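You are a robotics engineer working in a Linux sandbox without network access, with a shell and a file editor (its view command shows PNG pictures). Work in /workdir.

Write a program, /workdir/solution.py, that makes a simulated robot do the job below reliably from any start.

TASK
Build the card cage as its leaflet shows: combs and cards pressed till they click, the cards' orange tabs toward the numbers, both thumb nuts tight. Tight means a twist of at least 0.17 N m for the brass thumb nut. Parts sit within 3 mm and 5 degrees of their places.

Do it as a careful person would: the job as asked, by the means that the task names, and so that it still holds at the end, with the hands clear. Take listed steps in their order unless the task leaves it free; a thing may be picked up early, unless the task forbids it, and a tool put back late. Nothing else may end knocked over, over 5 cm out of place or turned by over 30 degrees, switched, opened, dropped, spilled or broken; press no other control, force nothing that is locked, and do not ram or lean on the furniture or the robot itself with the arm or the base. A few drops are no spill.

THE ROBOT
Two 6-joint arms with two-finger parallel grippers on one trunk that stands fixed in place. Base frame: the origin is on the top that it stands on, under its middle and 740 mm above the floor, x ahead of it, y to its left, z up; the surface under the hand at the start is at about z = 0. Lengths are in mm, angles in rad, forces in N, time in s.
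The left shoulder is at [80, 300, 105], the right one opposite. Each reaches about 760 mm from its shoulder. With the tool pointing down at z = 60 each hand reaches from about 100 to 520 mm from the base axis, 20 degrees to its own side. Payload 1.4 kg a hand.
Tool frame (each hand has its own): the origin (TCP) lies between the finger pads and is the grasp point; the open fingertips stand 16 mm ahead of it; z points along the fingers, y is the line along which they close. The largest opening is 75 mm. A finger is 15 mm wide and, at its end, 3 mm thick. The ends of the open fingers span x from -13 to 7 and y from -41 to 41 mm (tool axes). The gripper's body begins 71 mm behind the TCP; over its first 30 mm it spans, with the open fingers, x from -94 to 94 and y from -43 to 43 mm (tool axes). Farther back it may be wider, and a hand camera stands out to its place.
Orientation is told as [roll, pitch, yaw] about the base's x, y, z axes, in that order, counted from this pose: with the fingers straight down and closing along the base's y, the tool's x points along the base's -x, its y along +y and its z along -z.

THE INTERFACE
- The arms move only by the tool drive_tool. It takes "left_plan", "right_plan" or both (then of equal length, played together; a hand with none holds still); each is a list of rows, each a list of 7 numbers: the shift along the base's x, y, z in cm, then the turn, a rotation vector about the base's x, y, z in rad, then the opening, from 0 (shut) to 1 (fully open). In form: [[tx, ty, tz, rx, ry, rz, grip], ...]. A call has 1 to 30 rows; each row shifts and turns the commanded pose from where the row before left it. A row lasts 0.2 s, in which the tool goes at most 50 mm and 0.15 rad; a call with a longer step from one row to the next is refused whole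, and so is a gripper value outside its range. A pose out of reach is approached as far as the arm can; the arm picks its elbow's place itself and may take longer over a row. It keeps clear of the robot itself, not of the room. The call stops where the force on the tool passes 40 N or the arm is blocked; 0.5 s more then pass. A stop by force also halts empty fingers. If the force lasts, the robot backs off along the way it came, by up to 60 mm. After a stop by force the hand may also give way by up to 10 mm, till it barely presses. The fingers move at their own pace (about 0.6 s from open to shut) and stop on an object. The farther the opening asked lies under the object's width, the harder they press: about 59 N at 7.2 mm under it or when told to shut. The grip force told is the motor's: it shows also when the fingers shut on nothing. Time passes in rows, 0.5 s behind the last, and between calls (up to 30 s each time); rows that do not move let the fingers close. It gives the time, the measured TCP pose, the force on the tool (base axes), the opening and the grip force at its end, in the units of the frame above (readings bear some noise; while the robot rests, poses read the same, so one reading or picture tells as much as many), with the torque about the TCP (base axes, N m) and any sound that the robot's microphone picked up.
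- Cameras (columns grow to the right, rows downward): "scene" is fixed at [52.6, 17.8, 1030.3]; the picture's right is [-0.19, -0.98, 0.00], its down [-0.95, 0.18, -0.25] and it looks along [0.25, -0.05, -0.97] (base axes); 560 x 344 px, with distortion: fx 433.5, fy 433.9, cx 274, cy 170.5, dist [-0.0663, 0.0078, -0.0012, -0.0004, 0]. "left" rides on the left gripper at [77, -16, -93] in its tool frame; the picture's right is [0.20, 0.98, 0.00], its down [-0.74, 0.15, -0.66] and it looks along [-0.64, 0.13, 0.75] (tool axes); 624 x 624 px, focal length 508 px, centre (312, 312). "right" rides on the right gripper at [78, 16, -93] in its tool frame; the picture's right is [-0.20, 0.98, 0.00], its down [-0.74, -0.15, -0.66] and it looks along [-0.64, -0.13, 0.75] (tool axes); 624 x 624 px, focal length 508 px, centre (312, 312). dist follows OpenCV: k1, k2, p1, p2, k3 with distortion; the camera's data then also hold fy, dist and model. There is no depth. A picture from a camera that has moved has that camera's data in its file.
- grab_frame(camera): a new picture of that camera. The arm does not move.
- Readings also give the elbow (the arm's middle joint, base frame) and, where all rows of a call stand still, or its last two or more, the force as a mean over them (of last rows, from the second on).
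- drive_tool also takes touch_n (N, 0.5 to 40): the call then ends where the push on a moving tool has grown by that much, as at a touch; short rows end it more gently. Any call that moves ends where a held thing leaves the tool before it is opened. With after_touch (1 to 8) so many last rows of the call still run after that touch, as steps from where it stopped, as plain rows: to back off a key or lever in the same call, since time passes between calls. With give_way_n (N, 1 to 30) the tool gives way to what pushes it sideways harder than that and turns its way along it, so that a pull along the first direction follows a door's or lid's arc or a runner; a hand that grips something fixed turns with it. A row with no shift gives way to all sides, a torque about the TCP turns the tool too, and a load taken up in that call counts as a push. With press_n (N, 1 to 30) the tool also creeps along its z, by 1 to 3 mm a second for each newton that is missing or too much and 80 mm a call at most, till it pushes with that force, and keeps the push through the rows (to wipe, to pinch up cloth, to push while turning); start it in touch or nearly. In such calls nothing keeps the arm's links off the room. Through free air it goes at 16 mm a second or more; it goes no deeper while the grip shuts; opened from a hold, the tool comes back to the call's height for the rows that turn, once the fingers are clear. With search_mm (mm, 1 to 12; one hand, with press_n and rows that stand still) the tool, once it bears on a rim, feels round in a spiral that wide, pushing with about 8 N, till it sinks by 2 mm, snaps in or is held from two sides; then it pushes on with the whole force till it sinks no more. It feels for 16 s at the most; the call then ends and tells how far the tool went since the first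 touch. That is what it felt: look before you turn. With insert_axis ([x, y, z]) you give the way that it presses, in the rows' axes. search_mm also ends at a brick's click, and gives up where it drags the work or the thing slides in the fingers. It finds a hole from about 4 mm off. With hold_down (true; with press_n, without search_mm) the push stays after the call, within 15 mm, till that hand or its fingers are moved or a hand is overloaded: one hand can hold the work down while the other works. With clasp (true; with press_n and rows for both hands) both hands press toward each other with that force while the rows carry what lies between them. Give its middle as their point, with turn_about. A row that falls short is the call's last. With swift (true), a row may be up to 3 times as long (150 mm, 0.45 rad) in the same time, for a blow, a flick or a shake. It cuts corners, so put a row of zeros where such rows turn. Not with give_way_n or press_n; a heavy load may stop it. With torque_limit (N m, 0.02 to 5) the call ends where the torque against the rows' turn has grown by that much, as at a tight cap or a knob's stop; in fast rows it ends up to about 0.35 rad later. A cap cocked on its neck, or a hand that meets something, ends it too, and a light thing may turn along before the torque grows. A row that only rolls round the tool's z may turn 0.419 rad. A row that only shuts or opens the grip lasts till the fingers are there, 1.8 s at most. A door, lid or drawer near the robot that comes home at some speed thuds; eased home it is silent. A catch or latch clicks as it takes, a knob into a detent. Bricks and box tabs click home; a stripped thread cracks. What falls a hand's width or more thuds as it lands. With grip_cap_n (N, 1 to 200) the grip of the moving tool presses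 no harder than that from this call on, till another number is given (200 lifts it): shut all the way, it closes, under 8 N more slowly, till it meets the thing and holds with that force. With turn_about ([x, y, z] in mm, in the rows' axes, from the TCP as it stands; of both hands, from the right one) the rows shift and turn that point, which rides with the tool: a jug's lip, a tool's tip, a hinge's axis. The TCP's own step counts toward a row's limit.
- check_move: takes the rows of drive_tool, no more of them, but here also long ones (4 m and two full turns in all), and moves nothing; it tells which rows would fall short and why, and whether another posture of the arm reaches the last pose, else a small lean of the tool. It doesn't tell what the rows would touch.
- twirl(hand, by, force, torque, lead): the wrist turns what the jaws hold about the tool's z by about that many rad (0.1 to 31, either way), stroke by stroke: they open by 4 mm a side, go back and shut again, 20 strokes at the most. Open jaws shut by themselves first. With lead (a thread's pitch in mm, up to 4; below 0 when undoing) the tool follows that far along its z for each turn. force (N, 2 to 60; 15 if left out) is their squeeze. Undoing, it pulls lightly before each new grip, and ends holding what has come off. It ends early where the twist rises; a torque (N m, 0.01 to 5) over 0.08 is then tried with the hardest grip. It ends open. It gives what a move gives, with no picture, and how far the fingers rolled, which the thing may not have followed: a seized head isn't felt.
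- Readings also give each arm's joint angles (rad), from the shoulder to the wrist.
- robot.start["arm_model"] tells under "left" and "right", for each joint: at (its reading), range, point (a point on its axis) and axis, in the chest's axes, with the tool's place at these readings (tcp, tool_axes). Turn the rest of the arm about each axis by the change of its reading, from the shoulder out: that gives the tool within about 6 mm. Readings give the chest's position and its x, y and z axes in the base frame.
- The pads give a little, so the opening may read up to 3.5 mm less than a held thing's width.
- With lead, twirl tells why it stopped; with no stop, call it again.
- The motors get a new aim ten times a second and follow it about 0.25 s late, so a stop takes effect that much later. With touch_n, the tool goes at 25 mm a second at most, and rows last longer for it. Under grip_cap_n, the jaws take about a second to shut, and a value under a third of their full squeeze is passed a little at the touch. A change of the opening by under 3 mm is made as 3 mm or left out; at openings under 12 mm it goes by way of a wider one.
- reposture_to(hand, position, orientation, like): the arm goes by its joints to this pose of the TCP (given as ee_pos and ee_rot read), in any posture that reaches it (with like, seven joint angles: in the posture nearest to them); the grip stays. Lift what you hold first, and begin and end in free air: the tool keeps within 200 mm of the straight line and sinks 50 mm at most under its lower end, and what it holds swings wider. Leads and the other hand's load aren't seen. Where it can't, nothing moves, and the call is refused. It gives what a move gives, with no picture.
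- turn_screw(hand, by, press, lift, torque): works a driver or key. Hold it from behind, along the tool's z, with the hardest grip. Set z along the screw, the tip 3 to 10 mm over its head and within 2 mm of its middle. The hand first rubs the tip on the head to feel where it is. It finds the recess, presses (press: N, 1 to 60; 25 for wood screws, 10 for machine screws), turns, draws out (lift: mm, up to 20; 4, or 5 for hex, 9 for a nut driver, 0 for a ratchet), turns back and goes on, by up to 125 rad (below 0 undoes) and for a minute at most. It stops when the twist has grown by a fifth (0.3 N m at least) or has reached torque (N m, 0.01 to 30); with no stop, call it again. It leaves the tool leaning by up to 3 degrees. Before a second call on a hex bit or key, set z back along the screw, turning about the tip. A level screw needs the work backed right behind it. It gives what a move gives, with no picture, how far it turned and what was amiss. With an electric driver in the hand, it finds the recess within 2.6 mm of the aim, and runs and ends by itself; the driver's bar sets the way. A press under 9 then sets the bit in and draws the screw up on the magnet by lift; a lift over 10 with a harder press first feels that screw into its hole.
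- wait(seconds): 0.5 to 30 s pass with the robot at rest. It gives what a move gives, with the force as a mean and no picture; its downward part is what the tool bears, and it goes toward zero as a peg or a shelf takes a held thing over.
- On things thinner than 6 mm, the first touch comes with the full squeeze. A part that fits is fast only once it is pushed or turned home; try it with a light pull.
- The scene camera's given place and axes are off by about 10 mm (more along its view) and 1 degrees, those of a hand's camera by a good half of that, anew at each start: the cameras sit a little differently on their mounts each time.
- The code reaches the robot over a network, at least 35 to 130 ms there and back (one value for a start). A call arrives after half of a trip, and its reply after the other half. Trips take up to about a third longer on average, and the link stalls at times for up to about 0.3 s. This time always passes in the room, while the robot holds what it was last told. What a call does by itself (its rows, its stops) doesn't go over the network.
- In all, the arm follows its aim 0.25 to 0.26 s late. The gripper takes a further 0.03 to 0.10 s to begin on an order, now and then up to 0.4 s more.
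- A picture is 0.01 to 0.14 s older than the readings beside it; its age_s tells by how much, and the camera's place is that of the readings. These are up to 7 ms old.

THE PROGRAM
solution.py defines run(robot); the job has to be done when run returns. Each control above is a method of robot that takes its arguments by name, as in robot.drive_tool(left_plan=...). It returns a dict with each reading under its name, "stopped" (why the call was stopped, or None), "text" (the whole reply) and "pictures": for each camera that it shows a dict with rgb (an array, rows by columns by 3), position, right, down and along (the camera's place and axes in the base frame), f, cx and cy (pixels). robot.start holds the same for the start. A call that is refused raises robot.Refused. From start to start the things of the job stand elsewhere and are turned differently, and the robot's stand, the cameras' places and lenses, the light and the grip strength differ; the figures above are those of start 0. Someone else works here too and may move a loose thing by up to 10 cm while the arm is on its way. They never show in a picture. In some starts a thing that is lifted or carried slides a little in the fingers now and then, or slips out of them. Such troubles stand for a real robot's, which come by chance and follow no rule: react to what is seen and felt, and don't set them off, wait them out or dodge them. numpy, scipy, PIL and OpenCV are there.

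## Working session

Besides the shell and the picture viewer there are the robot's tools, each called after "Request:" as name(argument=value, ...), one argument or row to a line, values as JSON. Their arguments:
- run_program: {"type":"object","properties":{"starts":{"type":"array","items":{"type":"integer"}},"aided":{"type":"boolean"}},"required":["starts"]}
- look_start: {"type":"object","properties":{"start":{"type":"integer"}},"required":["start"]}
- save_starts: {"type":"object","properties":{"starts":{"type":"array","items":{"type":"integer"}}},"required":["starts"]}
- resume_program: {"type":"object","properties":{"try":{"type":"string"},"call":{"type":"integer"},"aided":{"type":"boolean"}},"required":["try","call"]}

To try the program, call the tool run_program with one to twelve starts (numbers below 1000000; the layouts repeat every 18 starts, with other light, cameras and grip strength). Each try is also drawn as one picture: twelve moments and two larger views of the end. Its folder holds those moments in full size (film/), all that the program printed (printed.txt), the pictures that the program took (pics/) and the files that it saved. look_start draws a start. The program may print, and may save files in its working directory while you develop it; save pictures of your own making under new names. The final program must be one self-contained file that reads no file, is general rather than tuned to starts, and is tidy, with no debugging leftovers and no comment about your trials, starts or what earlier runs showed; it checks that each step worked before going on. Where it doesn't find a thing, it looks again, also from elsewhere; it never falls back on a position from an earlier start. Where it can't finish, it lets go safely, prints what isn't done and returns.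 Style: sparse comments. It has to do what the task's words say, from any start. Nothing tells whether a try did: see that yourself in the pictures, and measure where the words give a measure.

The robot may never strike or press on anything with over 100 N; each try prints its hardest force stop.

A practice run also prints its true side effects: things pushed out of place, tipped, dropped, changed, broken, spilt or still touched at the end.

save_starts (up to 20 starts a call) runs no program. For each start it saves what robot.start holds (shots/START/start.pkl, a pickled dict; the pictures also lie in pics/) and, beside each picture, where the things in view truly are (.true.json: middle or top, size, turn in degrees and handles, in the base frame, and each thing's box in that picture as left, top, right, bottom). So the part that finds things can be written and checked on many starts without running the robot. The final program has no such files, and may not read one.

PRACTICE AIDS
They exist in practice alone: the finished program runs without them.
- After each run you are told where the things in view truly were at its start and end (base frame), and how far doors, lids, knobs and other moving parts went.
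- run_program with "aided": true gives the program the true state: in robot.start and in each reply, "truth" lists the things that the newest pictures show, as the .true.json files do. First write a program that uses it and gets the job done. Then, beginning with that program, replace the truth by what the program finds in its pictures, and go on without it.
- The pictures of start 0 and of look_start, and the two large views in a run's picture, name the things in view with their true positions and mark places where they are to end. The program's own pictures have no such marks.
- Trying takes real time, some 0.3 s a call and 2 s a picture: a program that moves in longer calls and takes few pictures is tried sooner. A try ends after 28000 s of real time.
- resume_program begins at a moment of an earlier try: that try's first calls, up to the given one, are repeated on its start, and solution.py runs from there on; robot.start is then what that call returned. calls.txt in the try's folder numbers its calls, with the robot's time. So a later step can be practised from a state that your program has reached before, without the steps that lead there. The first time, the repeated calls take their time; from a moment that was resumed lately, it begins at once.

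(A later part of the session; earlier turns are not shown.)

```bash
cd /workdir; ./mk; cmp solution.py good_v2.py && echo clean; grep -n "open(\|truth\|pickle\|import os" solution.py | grep -v "arm\.\|def open\|other.open" ; wc -l solution.py
```

```text
clean
2427 solution.py
```

Request:
run_program(
  starts=[200,201,202,203,204,205],
)

```text
start 200: the program ran to its end; ended at 1668 s after 977 calls; force stops 0; side effects: none; picture: runs/064_start200/film.png
truly, at the start (base frame, mm): spacer pillar middle [303.0, -220.0, 38.0], turned -90.0 degrees; spacer pillar middle [303.0, -275.0, 38.0], turned -90.0 degrees; locking bar middle [208.0, -105.0, 12.0], turned -83.0 degrees; guide comb middle [319.0, -31.0, 18.0], turned -86.0 degrees; guide comb middle [275.0, -80.0, 18.0], turned -86.0 degrees; power card middle [418.0, -341.0, 37.0], turned -90.0 degrees; processor card middle [418.0, 129.0, 37.0], turned -90.0 degrees; memory card middle [418.0, 219.0, 37.0], turned -90.0 degrees; memory card middle [418.0, -251.0, 37.0], turned -90.0 degrees; video card middle [288.0, 139.0, 37.0], turned -90.0 degrees; sound card middle [418.0, 174.0, 37.0], turned -90.0 degrees; port card middle [418.0, -296.0, 37.0], turned -90.0 degrees; brass thumb nut middle [425.0, -387.0, 7.0], turned -102.0 degrees; brass thumb nut middle [237.0, -348.0, 7.0], turned -36.0 degrees; scrap tray middle [398.0, 365.0, 11.0], turned -90.0 degrees; steel thumb nut middle [374.0, 524.0, 76.0], turned -90.0 degrees
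truly, at the end (base frame, mm): spacer pillar middle [418.0, 64.0, 46.0], turned -32.0 degrees; spacer pillar middle [418.0, -184.0, 46.0], turned -48.0 degrees; locking bar middle [418.0, -60.0, 84.0], turned -90.0 degrees; guide comb middle [377.0, -60.0, 30.0], turned -90.0 degrees; guide comb middle [459.0, -60.0, 30.0], turned -90.0 degrees; power card middle [418.0, 23.0, 49.0], turned -90.0 degrees; processor card middle [418.0, -5.0, 49.0], turned -90.0 degrees; memory card middle [418.0, -32.0, 49.0], turned -90.0 degrees; memory card middle [418.0, -61.0, 49.0], turned -90.0 degrees; video card middle [418.0, -89.0, 49.0], turned -90.0 degrees; sound card middle [418.0, -117.0, 49.0], turned -90.0 degrees; port card middle [418.0, -145.0, 49.0], turned -90.0 degrees; brass thumb nut middle [418.0, -184.0, 95.0], turned -48.0 degrees; brass thumb nut middle [418.0, 64.0, 95.0], turned 103.0 degrees; scrap tray middle [398.0, 365.0, 11.0], turned -90.0 degrees; steel thumb nut middle [374.0, 524.0, 76.0], turned -90.0 degrees
trying again: the yellow card is not home yet

start 201: the program ran to its end; ended at 2054 s after 1122 calls; force stops 0; side effects: none; picture: runs/064_start201/film.png
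truly, at the start (base frame, mm): spacer pillar middle [203.0, -220.0, 38.0], turned -90.0 degrees; spacer pillar middle [203.0, -275.0, 38.0], turned -90.0 degrees; locking bar middle [96.0, -16.0, 12.0], turned -79.0 degrees; guide comb middle [395.0, 163.0, 6.0], turned 93.0 degrees; guide comb middle [155.0, -57.0, 18.0], turned -90.0 degrees; power card middle [318.0, -341.0, 37.0], turned -90.0 degrees; processor card middle [318.0, 129.0, 37.0], turned -90.0 degrees; memory card middle [318.0, 219.0, 37.0], turned -90.0 degrees; memory card middle [318.0, -251.0, 37.0], turned -90.0 degrees; video card middle [188.0, 139.0, 37.0], turned -90.0 degrees; sound card middle [318.0, 174.0, 37.0], turned -90.0 degrees; port card middle [318.0, -296.0, 37.0], turned -90.0 degrees; brass thumb nut middle [411.0, -350.0, 7.0], turned -140.0 degrees; scrap tray middle [298.0, 365.0, 11.0], turned -90.0 degrees; steel thumb nut middle [274.0, 524.0, 76.0], turned -90.0 degrees; leaflet middle [527.0, -60.0, 133.0], turned -90.0 degrees
truly, at the end (base frame, mm): spacer pillar middle [318.0, -184.0, 46.0], turned -67.0 degrees; spacer pillar middle [317.0, 64.0, 46.0], turned -113.0 degrees; locking bar middle [318.0, -60.0, 84.0], turned -90.0 degrees; guide comb middle [277.0, -60.0, 30.0], turned 90.0 degrees; guide comb middle [359.0, -60.0, 30.0], turned -90.0 degrees; power card middle [318.0, 23.0, 49.0], turned -90.0 degrees; processor card middle [318.0, -4.0, 49.0], turned -90.0 degrees; memory card middle [318.0, -32.0, 49.0], turned -90.0 degrees; memory card middle [318.0, -61.0, 49.0], turned -90.0 degrees; video card middle [318.0, -89.0, 49.0], turned -90.0 degrees; sound card middle [318.0, -117.0, 49.0], turned -90.0 degrees; port card middle [318.0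, -144.0, 49.0], turned -90.0 degrees; brass thumb nut middle [318.0, 64.0, 95.0], turned -38.0 degrees; brass thumb nut middle [318.0, -184.0, 95.0], turned -102.0 degrees; scrap tray middle [298.0, 365.0, 11.0], turned -90.0 degrees; cooling fan middle [274.0, 580.0, 62.0], turned -90.0 degrees
trying again: the yellow card does not go in
trying again: stopped on the way: stopped in row 4 (left hand): the held thing left the tool; the commanded pose is now the measured one
trying again: the arm comes too close to the robot
trying again: the hand met something

start 202: the program ran to its end; ended at 1720 s after 1012 calls; force stops 0; side effects: none; picture: runs/064_start202/film.png
truly, at the start (base frame, mm): spacer pillar middle [303.0, -220.0, 38.0], turned -90.0 degrees; spacer pillar middle [303.0, -275.0, 38.0], turned -90.0 degrees; locking bar middle [214.0, -50.0, 13.0], turned -90.0 degrees; guide comb middle [167.0, -191.0, 6.0], turned -88.0 degrees; guide comb middle [253.0, -100.0, 18.0], turned -91.0 degrees; power card middle [418.0, -341.0, 37.0], turned -90.0 degrees; processor card middle [418.0, 129.0, 37.0], turned -90.0 degrees; memory card middle [418.0, 219.0, 37.0], turned -90.0 degrees; memory card middle [418.0, -251.0, 37.0], turned -90.0 degrees; video card middle [288.0, 139.0, 37.0], turned -90.0 degrees; sound card middle [418.0, 174.0, 37.0], turned -90.0 degrees; port card middle [418.0, -296.0, 37.0], turned -90.0 degrees; brass thumb nut middle [300.0, -20.0, 7.0], turned 102.0 degrees; brass thumb nut middle [78.0, -80.0, 7.0], turned -83.0 degrees; scrap tray middle [398.0, 365.0, 11.0], turned -90.0 degrees; steel thumb nut middle [374.0, 524.0, 76.0], turned -90.0 degrees
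truly, at the end (base frame, mm): spacer pillar middle [418.0, 64.0, 46.0], turned -28.0 degrees; spacer pillar middle [418.0, -184.0, 46.0], turned -50.0 degrees; locking bar middle [417.0, -60.0, 84.0], turned -90.0 degrees; guide comb middle [377.0, -60.0, 30.0], turned 90.0 degrees; guide comb middle [459.0, -60.0, 30.0], turned -90.0 degrees; power card middle [418.0, 23.0, 49.0], turned -90.0 degrees; processor card middle [418.0, -5.0, 49.0], turned -90.0 degrees; memory card middle [418.0, -32.0, 49.0], turned -90.0 degrees; memory card middle [418.0, -61.0, 49.0], turned -90.0 degrees; video card middle [418.0, -89.0, 49.0], turned -90.0 degrees; sound card middle [418.0, -117.0, 49.0], turned -90.0 degrees; port card middle [418.0, -145.0, 49.0], turned -90.0 degrees; brass thumb nut middle [418.0, 64.0, 95.0], turned 110.0 degrees; brass thumb nut middle [418.0, -184.0, 95.0], turned 167.0 degrees; scrap tray middle [398.0, 365.0, 11.0], turned -90.0 degrees; steel thumb nut middle [374.0, 524.0, 76.0], turned -90.0 degrees
trying again: the yellow card is not home yet

start 203: the program ran to its end; ended at 2357 s after 1299 calls; force stops 0; side effects: none; picture: runs/064_start203/film.png
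truly, at the start (base frame, mm): spacer pillar middle [303.0, -270.0, 38.0], turned -90.0 degrees; spacer pillar middle [303.0, -325.0, 38.0], turned -90.0 degrees; locking bar middle [197.0, -133.0, 12.0], turned -99.0 degrees; guide comb middle [325.0, 223.0, 6.0], turned -175.0 degrees; guide comb middle [260.0, -116.0, 18.0], turned -86.0 degrees; power card middle [418.0, -391.0, 37.0], turned -90.0 degrees; processor card middle [418.0, 79.0, 37.0], turned -90.0 degrees; memory card middle [418.0, 169.0, 37.0], turned -90.0 degrees; memory card middle [418.0, -301.0, 37.0], turned -90.0 degrees; video card middle [288.0, 89.0, 37.0], turned -90.0 degrees; sound card middle [418.0, 124.0, 37.0], turned -90.0 degrees; port card middle [418.0, -346.0, 37.0], turned -90.0 degrees; brass thumb nut middle [296.0, 38.0, 7.0], turned -67.0 degrees; brass thumb nut middle [340.0, -409.0, 7.0], turned -46.0 degrees; scrap tray middle [398.0, 315.0, 11.0], turned -90.0 degrees; cooling fan middle [374.0, 530.0, 62.0], turned -90.0 degrees
truly, at the end (base frame, mm): spacer pillar middle [417.0, -234.0, 46.0], turned -119.0 degrees; spacer pillar middle [419.0, 14.0, 46.0], turned -105.0 degrees; locking bar middle [418.0, -110.0, 84.0], turned -90.0 degrees; guide comb middle [459.0, -110.0, 30.0], turned 90.0 degrees; guide comb middle [377.0, -110.0, 30.0], turned -90.0 degrees; power card middle [418.0, -26.0, 49.0], turned -90.0 degrees; processor card middle [418.0, -54.0, 49.0], turned -90.0 degrees; memory card middle [418.0, -82.0, 49.0], turned -90.0 degrees; memory card middle [418.0, -111.0, 49.0], turned -90.0 degrees; video card middle [418.0, -139.0, 49.0], turned -90.0 degrees; sound card middle [418.0, -167.0, 49.0], turned -90.0 degrees; port card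 middle [418.0, -195.0, 49.0], turned -90.0 degrees; brass thumb nut middle [418.0, 14.0, 95.0], turned -57.0 degrees; brass thumb nut middle [418.0, -234.0, 95.0], turned 66.0 degrees; scrap tray middle [398.0, 315.0, 11.0], turned -90.0 degrees; cooling fan middle [374.0, 530.0, 62.0], turned -90.0 degrees
trying again: stopped on the way: stopped in row 8 (right hand): the held thing left the tool; the commanded pose is now the measured one
trying again: the green card is not where it was
trying again: the green card is not home yet
trying again: the yellow card is not home yet

start 204: the program ran to its end; ended at 1699 s after 987 calls; force stops 0; side effects: none; picture: runs/064_start204/film.png
truly, at the start (base frame, mm): spacer pillar middle [303.0, -220.0, 38.0], turned -90.0 degrees; spacer pillar middle [303.0, -275.0, 38.0], turned -90.0 degrees; locking bar middle [204.0, -69.0, 13.0], turned -86.0 degrees; guide comb middle [306.0, -59.0, 18.0], turned -92.0 degrees; guide comb middle [250.0, -151.0, 18.0], turned -90.0 degrees; power card middle [418.0, -341.0, 37.0], turned -90.0 degrees; processor card middle [418.0, 129.0, 37.0], turned -90.0 degrees; memory card middle [418.0, 219.0, 37.0], turned -90.0 degrees; memory card middle [418.0, -251.0, 37.0], turned -90.0 degrees; video card middle [288.0, 139.0, 37.0], turned -90.0 degrees; sound card middle [418.0, 174.0, 37.0], turned -90.0 degrees; port card middle [418.0, -296.0, 37.0], turned -90.0 degrees; brass thumb nut middle [320.0, 86.0, 7.0], turned -90.0 degrees; brass thumb nut middle [153.0, -205.0, 7.0], turned 100.0 degrees; scrap tray middle [398.0, 365.0, 11.0], turned -90.0 degrees; steel thumb nut middle [374.0, 524.0, 76.0], turned -90.0 degrees
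truly, at the end (base frame, mm): spacer pillar middle [418.0, 64.0, 46.0], turned -30.0 degrees; spacer pillar middle [418.0, -184.0, 46.0], turned -57.0 degrees; locking bar middle [419.0, -60.0, 84.0], turned -90.0 degrees; guide comb middle [377.0, -60.0, 30.0], turned -90.0 degrees; guide comb middle [459.0, -60.0, 30.0], turned -90.0 degrees; power card middle [418.0, 23.0, 49.0], turned -90.0 degrees; processor card middle [418.0, -4.0, 49.0], turned -90.0 degrees; memory card middle [418.0, -32.0, 49.0], turned -90.0 degrees; memory card middle [418.0, -61.0, 49.0], turned -90.0 degrees; video card middle [418.0, -89.0, 49.0], turned -90.0 degrees; sound card middle [418.0, -117.0, 49.0], turned -90.0 degrees; port card middle [418.0, -145.0, 49.0], turned -90.0 degrees; brass thumb nut middle [418.0, -184.0, 95.0], turned -95.0 degrees; brass thumb nut middle [418.0, 64.0, 95.0], turned 168.0 degrees; scrap tray middle [398.0, 365.0, 11.0], turned -90.0 degrees; steel thumb nut middle [374.0, 524.0, 76.0], turned -90.0 degrees
trying again: the yellow card is not home yet

start 205: the program ran to its end; ended at 1750 s after 1012 calls; force stops 0; side effects: none; picture: runs/064_start205/film.png
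truly, at the start (base frame, mm): spacer pillar middle [303.0, -220.0, 38.0], turned -90.0 degrees; spacer pillar middle [303.0, -275.0, 38.0], turned -90.0 degrees; locking bar middle [180.0, 17.0, 4.0], turned -106.0 degrees; guide comb middle [311.0, -17.0, 6.0], turned 99.0 degrees; guide comb middle [250.0, -55.0, 18.0], turned -88.0 degrees; power card middle [418.0, -341.0, 37.0], turned -90.0 degrees; processor card middle [418.0, 129.0, 37.0], turned -90.0 degrees; memory card middle [418.0, 219.0, 37.0], turned -90.0 degrees; memory card middle [418.0, -251.0, 37.0], turned -90.0 degrees; video card middle [288.0, 139.0, 37.0], turned -90.0 degrees; sound card middle [418.0, 174.0, 37.0], turned -90.0 degrees; port card middle [418.0, -296.0, 37.0], turned -90.0 degrees; brass thumb nut middle [54.0, -131.0, 7.0], turned 43.0 degrees; brass thumb nut middle [251.0, -386.0, 7.0], turned 95.0 degrees; scrap tray middle [398.0, 365.0, 11.0], turned -90.0 degrees; steel thumb nut middle [374.0, 524.0, 76.0], turned -90.0 degrees
truly, at the end (base frame, mm): spacer pillar middle [418.0, 64.0, 46.0], turned -30.0 degrees; spacer pillar middle [418.0, -184.0, 46.0], turned -50.0 degrees; locking bar middle [418.0, -60.0, 84.0], turned -90.0 degrees; guide comb middle [377.0, -60.0, 30.0], turned 90.0 degrees; guide comb middle [459.0, -60.0, 30.0], turned -90.0 degrees; power card middle [418.0, 23.0, 49.0], turned -90.0 degrees; processor card middle [418.0, -5.0, 49.0], turned -90.0 degrees; memory card middle [418.0, -32.0, 49.0], turned -90.0 degrees; memory card middle [418.0, -61.0, 49.0], turned -90.0 degrees; video card middle [418.0, -88.0, 49.0], turned -90.0 degrees; sound card middle [418.0, -117.0, 49.0], turned -90.0 degrees; port card middle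 [418.0, -145.0, 49.0], turned -90.0 degrees; brass thumb nut middle [418.0, 64.0, 95.0], turned 154.0 degrees; brass thumb nut middle [418.0, -184.0, 95.0], turned -121.0 degrees; scrap tray middle [398.0, 365.0, 11.0], turned -90.0 degrees; steel thumb nut middle [374.0, 524.0, 76.0], turned -90.0 degrees
trying again: the yellow card is not home yet
```

View /workdir/runs/064_start201/film.png

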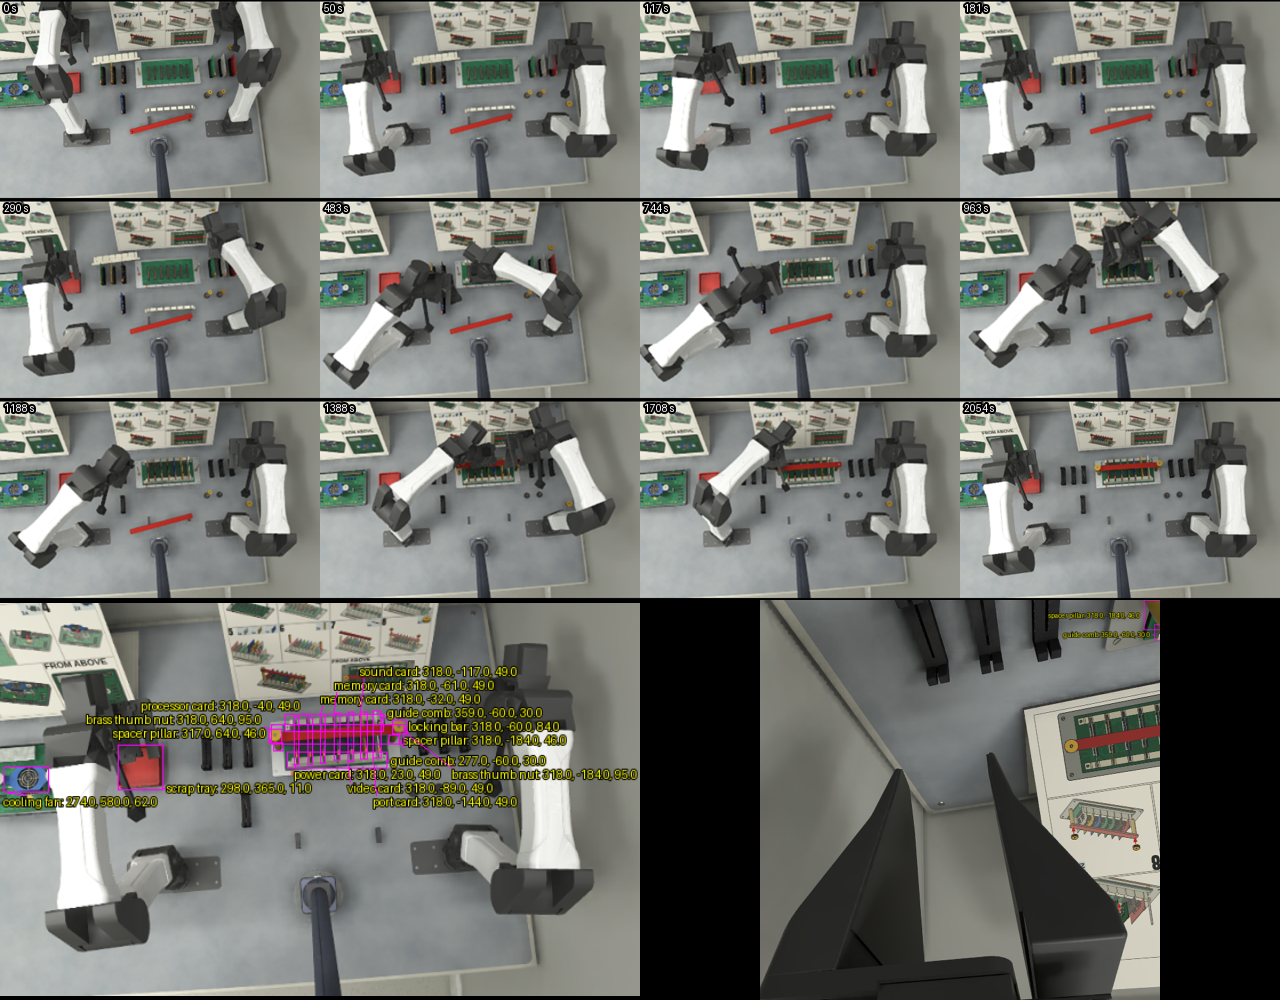

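View /workdir/runs/064_start203/film.png

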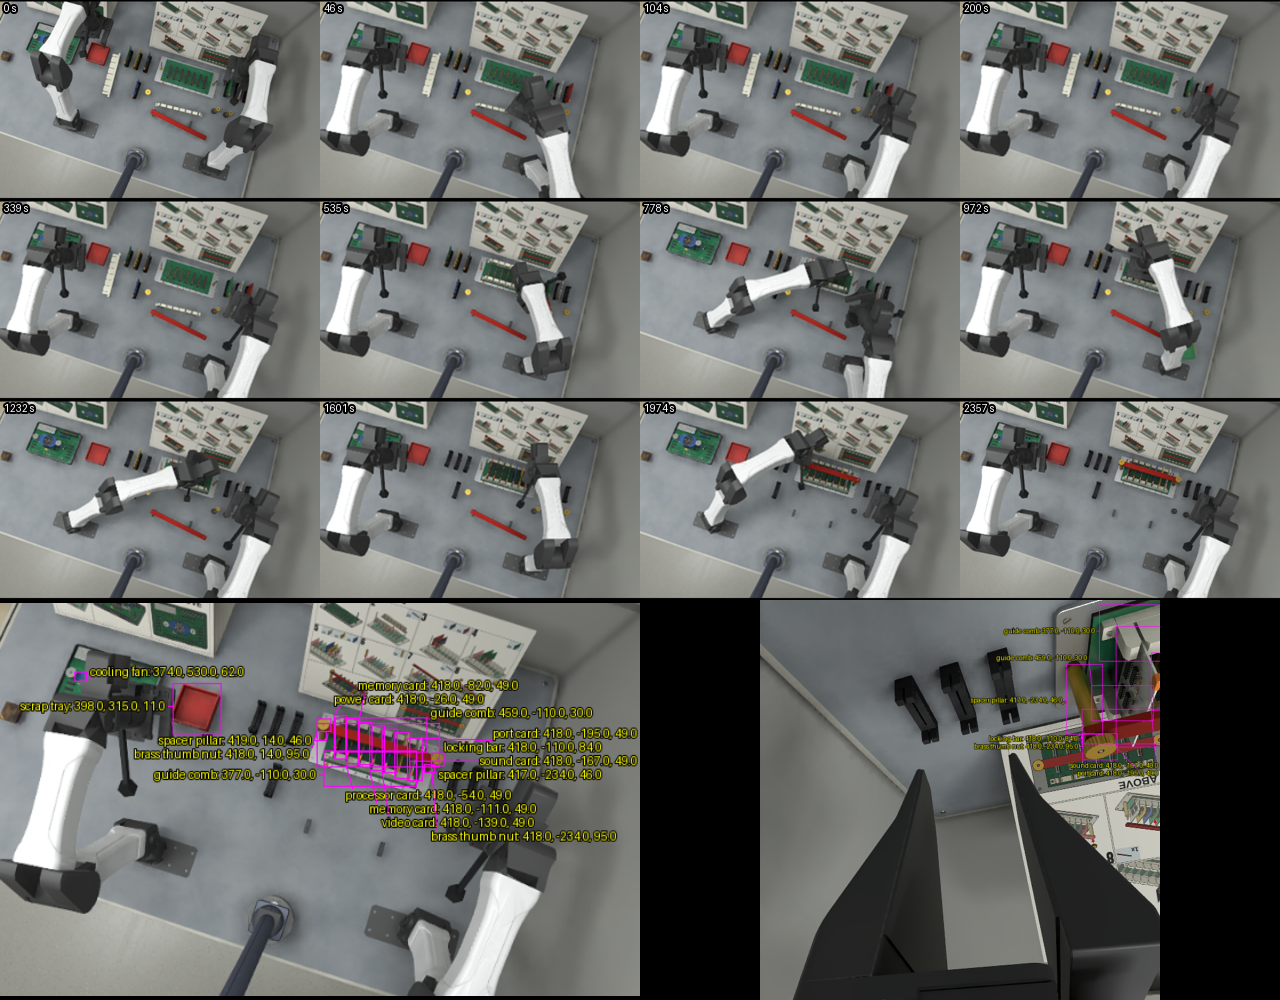

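```bash
cd /workdir; ls runs/064_start203/film
```

```text
00_0s.png
01_46s.png
02_104s.png
03_200s.png
04_339s.png
05_535s.png
06_778s.png
07_972s.png
08_1232s.png
09_1601s.png
10_1974s.png
11_2357s.png
```

Request:
run_program(
  starts=[206,207,208,209,210,211],
)

```text
start 206: the program ran to its end; ended at 1592 s after 935 calls; force stops 0; side effects: none; picture: runs/065_start206/film.png
truly, at the start (base frame, mm): spacer pillar middle [303.0, -420.0, 38.0], turned -90.0 degrees; spacer pillar middle [303.0, -475.0, 38.0], turned -90.0 degrees; locking bar middle [214.0, -250.0, 13.0], turned -90.0 degrees; guide comb middle [121.0, -495.0, 6.0], turned -27.0 degrees; guide comb middle [295.0, -221.0, 18.0], turned -80.0 degrees; power card middle [418.0, -541.0, 37.0], turned -90.0 degrees; processor card middle [418.0, -71.0, 37.0], turned -90.0 degrees; memory card middle [418.0, 19.0, 37.0], turned -90.0 degrees; memory card middle [418.0, -451.0, 37.0], turned -90.0 degrees; video card middle [288.0, -61.0, 37.0], turned -90.0 degrees; sound card middle [418.0, -26.0, 37.0], turned -90.0 degrees; port card middle [418.0, -496.0, 37.0], turned -90.0 degrees; brass thumb nut middle [139.0, -194.0, 7.0], turned -84.0 degrees; brass thumb nut middle [268.0, -375.0, 7.0], turned -102.0 degrees; steel thumb nut middle [374.0, 324.0, 76.0], turned -90.0 degrees; cooling fan middle [374.0, 380.0, 62.0], turned -90.0 degrees
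truly, at the end (base frame, mm): spacer pillar middle [418.0, -136.0, 46.0], turned -47.0 degrees; spacer pillar middle [418.0, -384.0, 46.0], turned -60.0 degrees; locking bar middle [418.0, -260.0, 84.0], turned -90.0 degrees; guide comb middle [459.0, -260.0, 30.0], turned -90.0 degrees; guide comb middle [377.0, -260.0, 30.0], turned -90.0 degrees; power card middle [418.0, -177.0, 49.0], turned -90.0 degrees; processor card middle [418.0, -205.0, 49.0], turned -90.0 degrees; memory card middle [418.0, -261.0, 49.0], turned -90.0 degrees; memory card middle [418.0, -233.0, 49.0], turned -90.0 degrees; video card middle [418.0, -289.0, 49.0], turned -90.0 degrees; sound card middle [418.0, -317.0, 49.0], turned -90.0 degrees; port card middle [418.0, -345.0, 49.0], turned -90.0 degrees; brass thumb nut middle [418.0, -136.0, 95.0], turned 28.0 degrees; brass thumb nut middle [418.0, -384.0, 95.0], turned -99.0 degrees; steel thumb nut middle [374.0, 324.0, 76.0], turned -90.0 degrees; cooling fan middle [374.0, 380.0, 62.0], turned -90.0 degrees

start 207: the program ran to its end; ended at 1659 s after 928 calls; force stops 0; side effects: none; picture: runs/065_start207/film.png
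truly, at the start (base frame, mm): spacer pillar middle [303.0, -420.0, 38.0], turned -90.0 degrees; spacer pillar middle [303.0, -475.0, 38.0], turned -90.0 degrees; locking bar middle [182.0, -342.0, 4.0], turned -96.0 degrees; guide comb middle [344.0, -306.0, 18.0], turned -90.0 degrees; guide comb middle [284.0, -219.0, 6.0], turned 100.0 degrees; power card middle [418.0, -541.0, 37.0], turned -90.0 degrees; processor card middle [418.0, -71.0, 37.0], turned -90.0 degrees; memory card middle [418.0, 19.0, 37.0], turned -90.0 degrees; memory card middle [418.0, -451.0, 37.0], turned -90.0 degrees; video card middle [288.0, -61.0, 37.0], turned -90.0 degrees; sound card middle [418.0, -26.0, 37.0], turned -90.0 degrees; port card middle [418.0, -496.0, 37.0], turned -90.0 degrees; brass thumb nut middle [208.0, -515.0, 7.0], turned 57.0 degrees; brass thumb nut middle [122.0, -431.0, 7.0], turned -50.0 degrees; steel thumb nut middle [374.0, 324.0, 76.0], turned -90.0 degrees; cooling fan middle [374.0, 380.0, 62.0], turned -90.0 degrees
truly, at the end (base frame, mm): spacer pillar middle [418.0, -136.0, 46.0], turned -46.0 degrees; spacer pillar middle [418.0, -384.0, 46.0], turned -45.0 degrees; locking bar middle [417.0, -260.0, 84.0], turned -90.0 degrees; guide comb middle [377.0, -260.0, 30.0], turned 90.0 degrees; guide comb middle [459.0, -260.0, 30.0], turned -90.0 degrees; power card middle [418.0, -177.0, 49.0], turned -90.0 degrees; processor card middle [418.0, -205.0, 49.0], turned -90.0 degrees; memory card middle [418.0, -261.0, 49.0], turned -90.0 degrees; memory card middle [418.0, -233.0, 49.0], turned -90.0 degrees; video card middle [418.0, -289.0, 49.0], turned -90.0 degrees; sound card middle [418.0, -317.0, 49.0], turned -90.0 degrees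; port card middle [418.0, -345.0, 49.0], turned -90.0 degrees; brass thumb nut middle [418.0, -384.0, 95.0], turned 33.0 degrees; brass thumb nut middle [418.0, -136.0, 95.0], turned 36.0 degrees; steel thumb nut middle [374.0, 324.0, 76.0], turned -90.0 degrees; cooling fan middle [374.0, 380.0, 62.0], turned -90.0 degrees

start 208: the program ran to its end; ended at 1861 s after 1106 calls; force stops 0; side effects: none; picture: runs/065_start208/film.png
truly, at the start (base frame, mm): spacer pillar middle [303.0, -320.0, 38.0], turned -90.0 degrees; spacer pillar middle [303.0, -375.0, 38.0], turned -90.0 degrees; locking bar middle [218.0, -152.0, 13.0], turned -90.0 degrees; guide comb middle [339.0, -167.0, 18.0], turned -94.0 degrees; guide comb middle [278.0, -155.0, 18.0], turned -101.0 degrees; power card middle [418.0, -441.0, 37.0], turned -90.0 degrees; processor card middle [418.0, 29.0, 37.0], turned -90.0 degrees; memory card middle [418.0, 119.0, 37.0], turned -90.0 degrees; memory card middle [418.0, -351.0, 37.0], turned -90.0 degrees; video card middle [288.0, 39.0, 37.0], turned -90.0 degrees; port card middle [418.0, -396.0, 37.0], turned -90.0 degrees; brass thumb nut middle [234.0, -360.0, 7.0], turned 48.0 degrees; brass thumb nut middle [121.0, -239.0, 7.0], turned -49.0 degrees; scrap tray middle [398.0, 265.0, 11.0], turned -90.0 degrees; open console middle [388.0, 480.0, 42.0], turned -90.0 degrees; leaflet middle [617.0, -231.0, 133.0], turned -95.0 degrees
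truly, at the end (base frame, mm): spacer pillar middle [419.0, -36.0, 46.0], turned -50.0 degrees; spacer pillar middle [418.0, -284.0, 46.0], turned -70.0 degrees; locking bar middle [418.0, -160.0, 84.0], turned -90.0 degrees; guide comb middle [377.0, -160.0, 30.0], turned -90.0 degrees; guide comb middle [459.0, -160.0, 30.0], turned -90.0 degrees; power card middle [418.0, -76.0, 49.0], turned -90.0 degrees; processor card middle [418.0, -105.0, 49.0], turned -90.0 degrees; memory card middle [418.0, -161.0, 49.0], turned -90.0 degrees; memory card middle [418.0, -133.0, 49.0], turned -90.0 degrees; video card middle [418.0, -189.0, 49.0], turned -90.0 degrees; sound card middle [418.0, -217.0, 49.0], turned -90.0 degrees; port card middle [418.0, -245.0, 49.0], turned -90.0 degrees; brass thumb nut middle [418.0, -284.0, 95.0], turned 69.0 degrees; brass thumb nut middle [418.0, -36.0, 95.0], turned 46.0 degrees; scrap tray middle [398.0, 265.0, 11.0], turned -90.0 degrees; open console middle [388.0, 480.0, 42.0], turned -90.0 degrees
trying again: the green card is not home yet
trying again: stopped on the way: stopped in row 8 (right hand): the held thing left the tool; the commanded pose is now the measured one
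trying again: stopped on the way: stopped in row 17 (right hand): the held thing left the tool; the commanded pose is now the measured one

start 209: the program ran to its end; ended at 2045 s after 1145 calls; force stops 0; side effects: none; picture: runs/065_start209/film.png
truly, at the start (base frame, mm): spacer pillar middle [303.0, -420.0, 38.0], turned -90.0 degrees; spacer pillar middle [303.0, -475.0, 38.0], turned -90.0 degrees; locking bar middle [235.0, -244.0, 10.0], turned -63.0 degrees; guide comb middle [501.0, -186.0, 6.0], turned 91.0 degrees; guide comb middle [162.0, -511.0, 6.0], turned 36.0 degrees; power card middle [418.0, -541.0, 37.0], turned -90.0 degrees; processor card middle [418.0, -71.0, 37.0], turned -90.0 degrees; memory card middle [418.0, 19.0, 37.0], turned -90.0 degrees; memory card middle [418.0, -451.0, 37.0], turned -90.0 degrees; video card middle [288.0, -61.0, 37.0], turned -90.0 degrees; sound card middle [418.0, -26.0, 37.0], turned -90.0 degrees; port card middle [418.0, -496.0, 37.0], turned -90.0 degrees; brass thumb nut middle [302.0, -540.0, 7.0], turned -19.0 degrees; brass thumb nut middle [347.0, -322.0, 7.0], turned -134.0 degrees; steel thumb nut middle [374.0, 324.0, 76.0], turned -90.0 degrees; cooling fan middle [374.0, 380.0, 62.0], turned -90.0 degrees
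truly, at the end (base frame, mm): spacer pillar middle [418.0, -136.0, 46.0], turned -50.0 degrees; spacer pillar middle [418.0, -384.0, 46.0], turned -46.0 degrees; locking bar middle [418.0, -260.0, 84.0], turned 90.0 degrees; guide comb middle [459.0, -260.0, 30.0], turned -90.0 degrees; guide comb middle [377.0, -260.0, 30.0], turned -90.0 degrees; power card middle [418.0, -177.0, 49.0], turned -90.0 degrees; processor card middle [418.0, -205.0, 49.0], turned -90.0 degrees; memory card middle [418.0, -261.0, 49.0], turned -90.0 degrees; memory card middle [418.0, -233.0, 49.0], turned -90.0 degrees; video card middle [418.0, -289.0, 49.0], turned -90.0 degrees; sound card middle [418.0, -317.0, 49.0], turned -90.0 degrees; port card middle [418.0, -345.0, 49.0], turned -90.0 degrees; brass thumb nut middle [418.0, -384.0, 95.0], turned 102.0 degrees; brass thumb nut middle [418.0, -136.0, 95.0], turned -155.0 degrees; steel thumb nut middle [374.0, 324.0, 76.0], turned -90.0 degrees; cooling fan middle [374.0, 380.0, 62.0], turned -90.0 degrees
trying again: the arm comes too close to the robot
trying again: the nut is not where it was

start 210: the program ran to its end; ended at 1937 s after 1220 calls; force stops 0; side effects: none; picture: runs/065_start210/film.png
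truly, at the start (base frame, mm): spacer pillar middle [303.0, -220.0, 38.0], turned -90.0 degrees; spacer pillar middle [303.0, -275.0, 38.0], turned -90.0 degrees; locking bar middle [214.0, -50.0, 13.0], turned -90.0 degrees; guide comb middle [131.0, -109.0, 6.0], turned -70.0 degrees; guide comb middle [271.0, -38.0, 6.0], turned -96.0 degrees; power card middle [418.0, -341.0, 37.0], turned -90.0 degrees; processor card middle [418.0, 129.0, 37.0], turned -90.0 degrees; memory card middle [418.0, 219.0, 37.0], turned -90.0 degrees; memory card middle [418.0, -251.0, 37.0], turned -90.0 degrees; video card middle [288.0, 139.0, 37.0], turned -90.0 degrees; sound card middle [418.0, 174.0, 37.0], turned -90.0 degrees; port card middle [418.0, -296.0, 37.0], turned -90.0 degrees; brass thumb nut middle [439.0, -209.0, 7.0], turned -86.0 degrees; brass thumb nut middle [308.0, -344.0, 7.0], turned 155.0 degrees; scrap tray middle [398.0, 365.0, 11.0], turned -90.0 degrees; steel thumb nut middle [374.0, 524.0, 76.0], turned -90.0 degrees
truly, at the end (base frame, mm): spacer pillar middle [418.0, 64.0, 46.0], turned -31.0 degrees; spacer pillar middle [418.0, -184.0, 46.0], turned -47.0 degrees; locking bar middle [418.0, -59.0, 84.0], turned -90.0 degrees; guide comb middle [459.0, -60.0, 30.0], turned -90.0 degrees; guide comb middle [377.0, -60.0, 31.0], turned 90.0 degrees; power card middle [418.0, 23.0, 49.0], turned -90.0 degrees; processor card middle [418.0, -5.0, 49.0], turned -90.0 degrees; memory card middle [418.0, -33.0, 49.0], turned -90.0 degrees; memory card middle [418.0, -62.0, 49.0], turned -90.0 degrees; video card middle [418.0, -89.0, 49.0], turned -90.0 degrees; sound card middle [418.0, -117.0, 49.0], turned -90.0 degrees; port card middle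 [418.0, -145.0, 49.0], turned -90.0 degrees; brass thumb nut middle [418.0, -184.0, 95.0], turned -79.0 degrees; brass thumb nut middle [418.0, 64.0, 95.0], turned -17.0 degrees; scrap tray middle [398.0, 365.0, 11.0], turned -90.0 degrees; steel thumb nut middle [374.0, 524.0, 76.0], turned -90.0 degrees
trying again: the yellow card does not go in
trying again: the yellow card is not home yet

start 211: the program ran to its end; ended at 1782 s after 927 calls; force stops 0; side effects: none; picture: runs/065_start211/film.png
truly, at the start (base frame, mm): spacer pillar middle [303.0, -220.0, 38.0], turned -90.0 degrees; spacer pillar middle [303.0, -275.0, 38.0], turned -90.0 degrees; locking bar middle [219.0, -49.0, 13.0], turned -88.0 degrees; guide comb middle [409.0, 272.0, 6.0], turned 12.0 degrees; guide comb middle [85.0, -46.0, 6.0], turned 90.0 degrees; power card middle [418.0, -341.0, 37.0], turned -90.0 degrees; processor card middle [418.0, 129.0, 37.0], turned -90.0 degrees; memory card middle [418.0, 219.0, 37.0], turned -90.0 degrees; memory card middle [418.0, -251.0, 37.0], turned -90.0 degrees; video card middle [288.0, 139.0, 37.0], turned -90.0 degrees; sound card middle [418.0, 174.0, 37.0], turned -90.0 degrees; port card middle [418.0, -296.0, 37.0], turned -90.0 degrees; brass thumb nut middle [171.0, -217.0, 7.0], turned -165.0 degrees; brass thumb nut middle [268.0, -101.0, 7.0], turned -74.0 degrees; scrap tray middle [398.0, 365.0, 11.0], turned -90.0 degrees; steel thumb nut middle [374.0, 524.0, 76.0], turned -90.0 degrees
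truly, at the end (base frame, mm): spacer pillar middle [303.0, -220.0, 38.0], turned -90.0 degrees; spacer pillar middle [303.0, -275.0, 38.0], turned -90.0 degrees; locking bar middle [219.0, -49.0, 13.0], turned -88.0 degrees; guide comb middle [377.0, -60.0, 30.0], turned -90.0 degrees; guide comb middle [459.0, -60.0, 30.0], turned 90.0 degrees; power card middle [418.0, 23.0, 49.0], turned -90.0 degrees; processor card middle [418.0, -4.0, 49.0], turned -90.0 degrees; memory card middle [418.0, -32.0, 49.0], turned -90.0 degrees; memory card middle [418.0, -61.0, 49.0], turned -90.0 degrees; video card middle [418.0, -88.0, 49.0], turned -90.0 degrees; sound card middle [418.0, -117.0, 49.0], turned -90.0 degrees; port card middle [-10.0, 98.0, 3.0], turned -58.0 degrees; brass thumb nut middle [171.0, -217.0, 7.0], turned -165.0 degrees; brass thumb nut middle [268.0, -101.0, 7.0], turned -74.0 degrees; scrap tray middle [398.0, 365.0, 11.0], turned -90.0 degrees; steel thumb nut middle [374.0, 524.0, 76.0], turned -90.0 degrees
trying again: stopped on the way: stopped in row 10 (right hand): the held thing left the tool; the commanded pose is now the measured one
trying again: the yellow card is not home yet
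trying again: stopped on the way: stopped in row 4 (right hand): the held thing left the tool; the commanded pose is now the measured one
trying again: the other hand does not see the white card
trying again: the other hand does not see the white card
trying again: the white card has slid in the fingers
trying again: the white card has slid in the fingers
trying again: the white card does not go in
trying again: no free way
trying again: the arm does not get there
trying again: the arm does not get there
Stopped: stopped on the way: stopped in row 7 (left hand): the held thing left the tool; the commanded pose is now the measured one. Not done: white card, pillar, pillar, bar, nut, nut.
```

```bash
cd /workdir; cmp solution.py good_v2.py && echo same; ls runs/065_start211/pics | sort -n | tail -100 | tr '\n' ' '; tail -5 runs/065_start211/calls.txt
```

```text
same
820_left.json 820_left.png 822_left.json 822_left.png 824_left.json 824_left.png 826_right.json 826_right.png 828_right.json 828_right.png 830_right.json 830_right.png 831_left.json 831_left.png 835_left.json 835_left.png 837_left.json 837_left.png 839_right.json 839_right.png 841_right.json 841_right.png 843_right.json 843_right.png 844_left.json 844_left.png 847_left.json 847_left.png 852_left.json 852_left.png 857_left.json 857_left.png 861_left.json 861_left.png 863_left.json 863_left.png 868_left.json 868_left.png 873_left.json 873_left.png 876_left.json 876_left.png 882_left.json 882_left.png 887_left.json 887_left.png 892_left.json 892_left.png 894_left.json 894_left.png 899_left.json 899_left.png 904_left.json 904_left.png 907_left.json 907_left.png 912_left.json 912_left.png 915_left.json 915_left.png 919_left.json 919_left.png 921_right.json 921_right.png 923_right.json 923_right.png 925_right.json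 925_right.png 926_left.json 926_left.png 930_left.json 930_left.png 932_right.json 932_right.png 934_right.json 934_right.png 936_right.json 936_right.png 937_left.json 937_left.png 953_left.json 953_left.png 955_right.json 955_right.png 957_right.json 957_right.png 959_right.json 959_right.png 960_left.json 960_left.png 979_left.json 979_left.png 981_right.json 981_right.png 983_right.json 983_right.png 985_right.json 985_right.png 986_left.json 986_left.png 923 1759.6 s grab_frame
924 1764.2 s grab_frame
925 1773.3 s drive_tool
926 1776.4 s drive_tool
927 1782.1 s drive_tool
```

View /workdir/runs/065_start211/film.png

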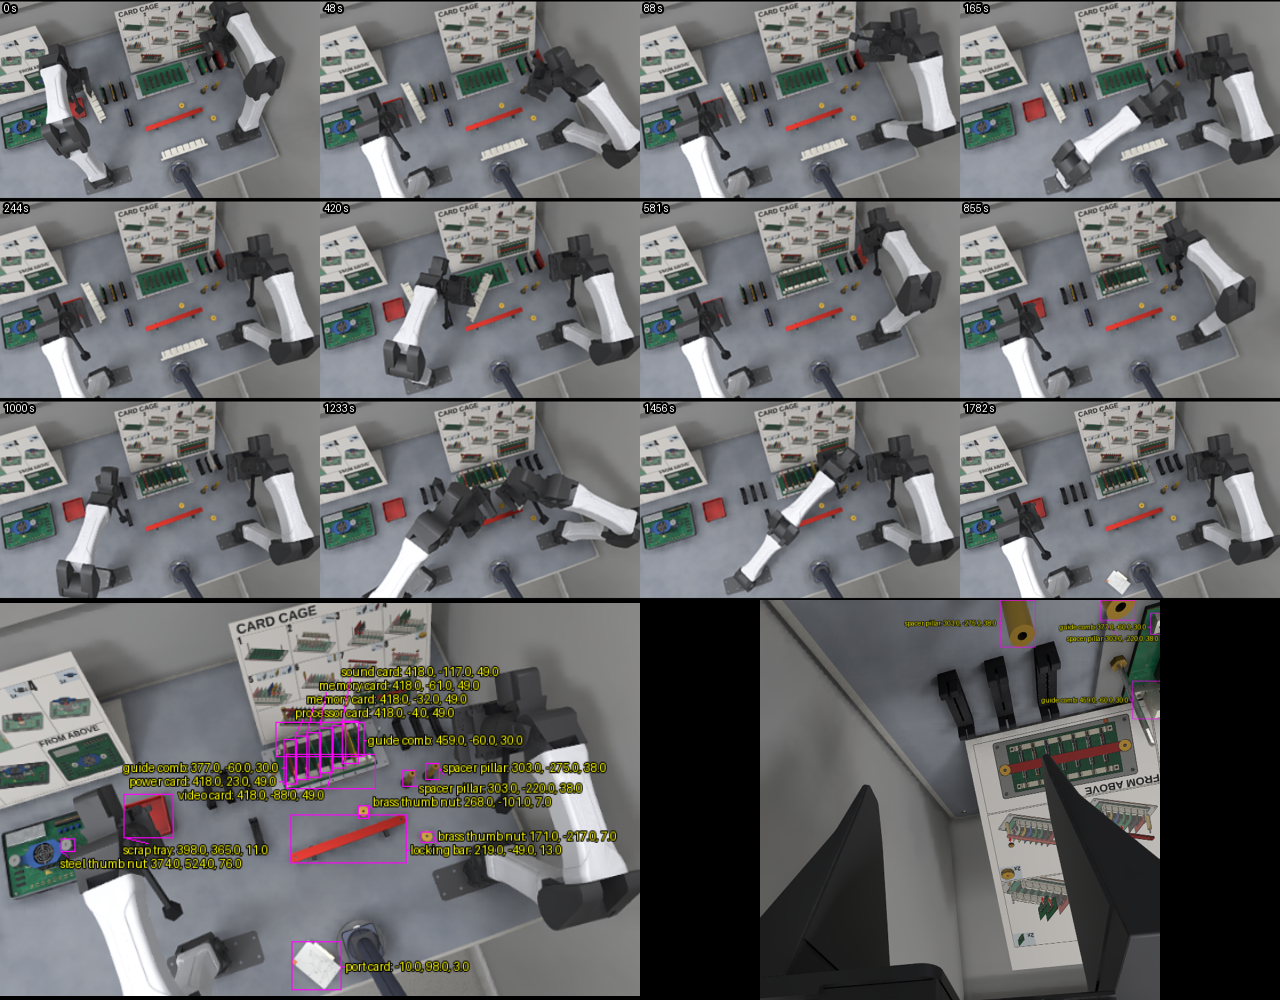

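```bash
cd /workdir && cmp solution.py good_v2.py && echo same && wc -l solution.py && ls runs | tail -15 && cat runs/065_start211/printed.txt | head -60
```

```text
same
2427 solution.py
063_start194
063_start195
063_start196
064_start200
064_start201
064_start202
064_start203
064_start204
064_start205
065_start206
065_start207
065_start208
065_start209
065_start210
065_start211
trying again: stopped on the way: stopped in row 10 (right hand): the held thing left the tool; the commanded pose is now the measured one
trying again: the yellow card is not home yet
trying again: stopped on the way: stopped in row 4 (right hand): the held thing left the tool; the commanded pose is now the measured one
trying again: the other hand does not see the white card
trying again: the other hand does not see the white card
trying again: the white card has slid in the fingers
trying again: the white card has slid in the fingers
trying again: the white card does not go in
trying again: no free way
trying again: the arm does not get there
trying again: the arm does not get there
Stopped: stopped on the way: stopped in row 7 (left hand): the held thing left the tool; the commanded pose is now the measured one. Not done: white card, pillar, pillar, bar, nut, nut.
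```

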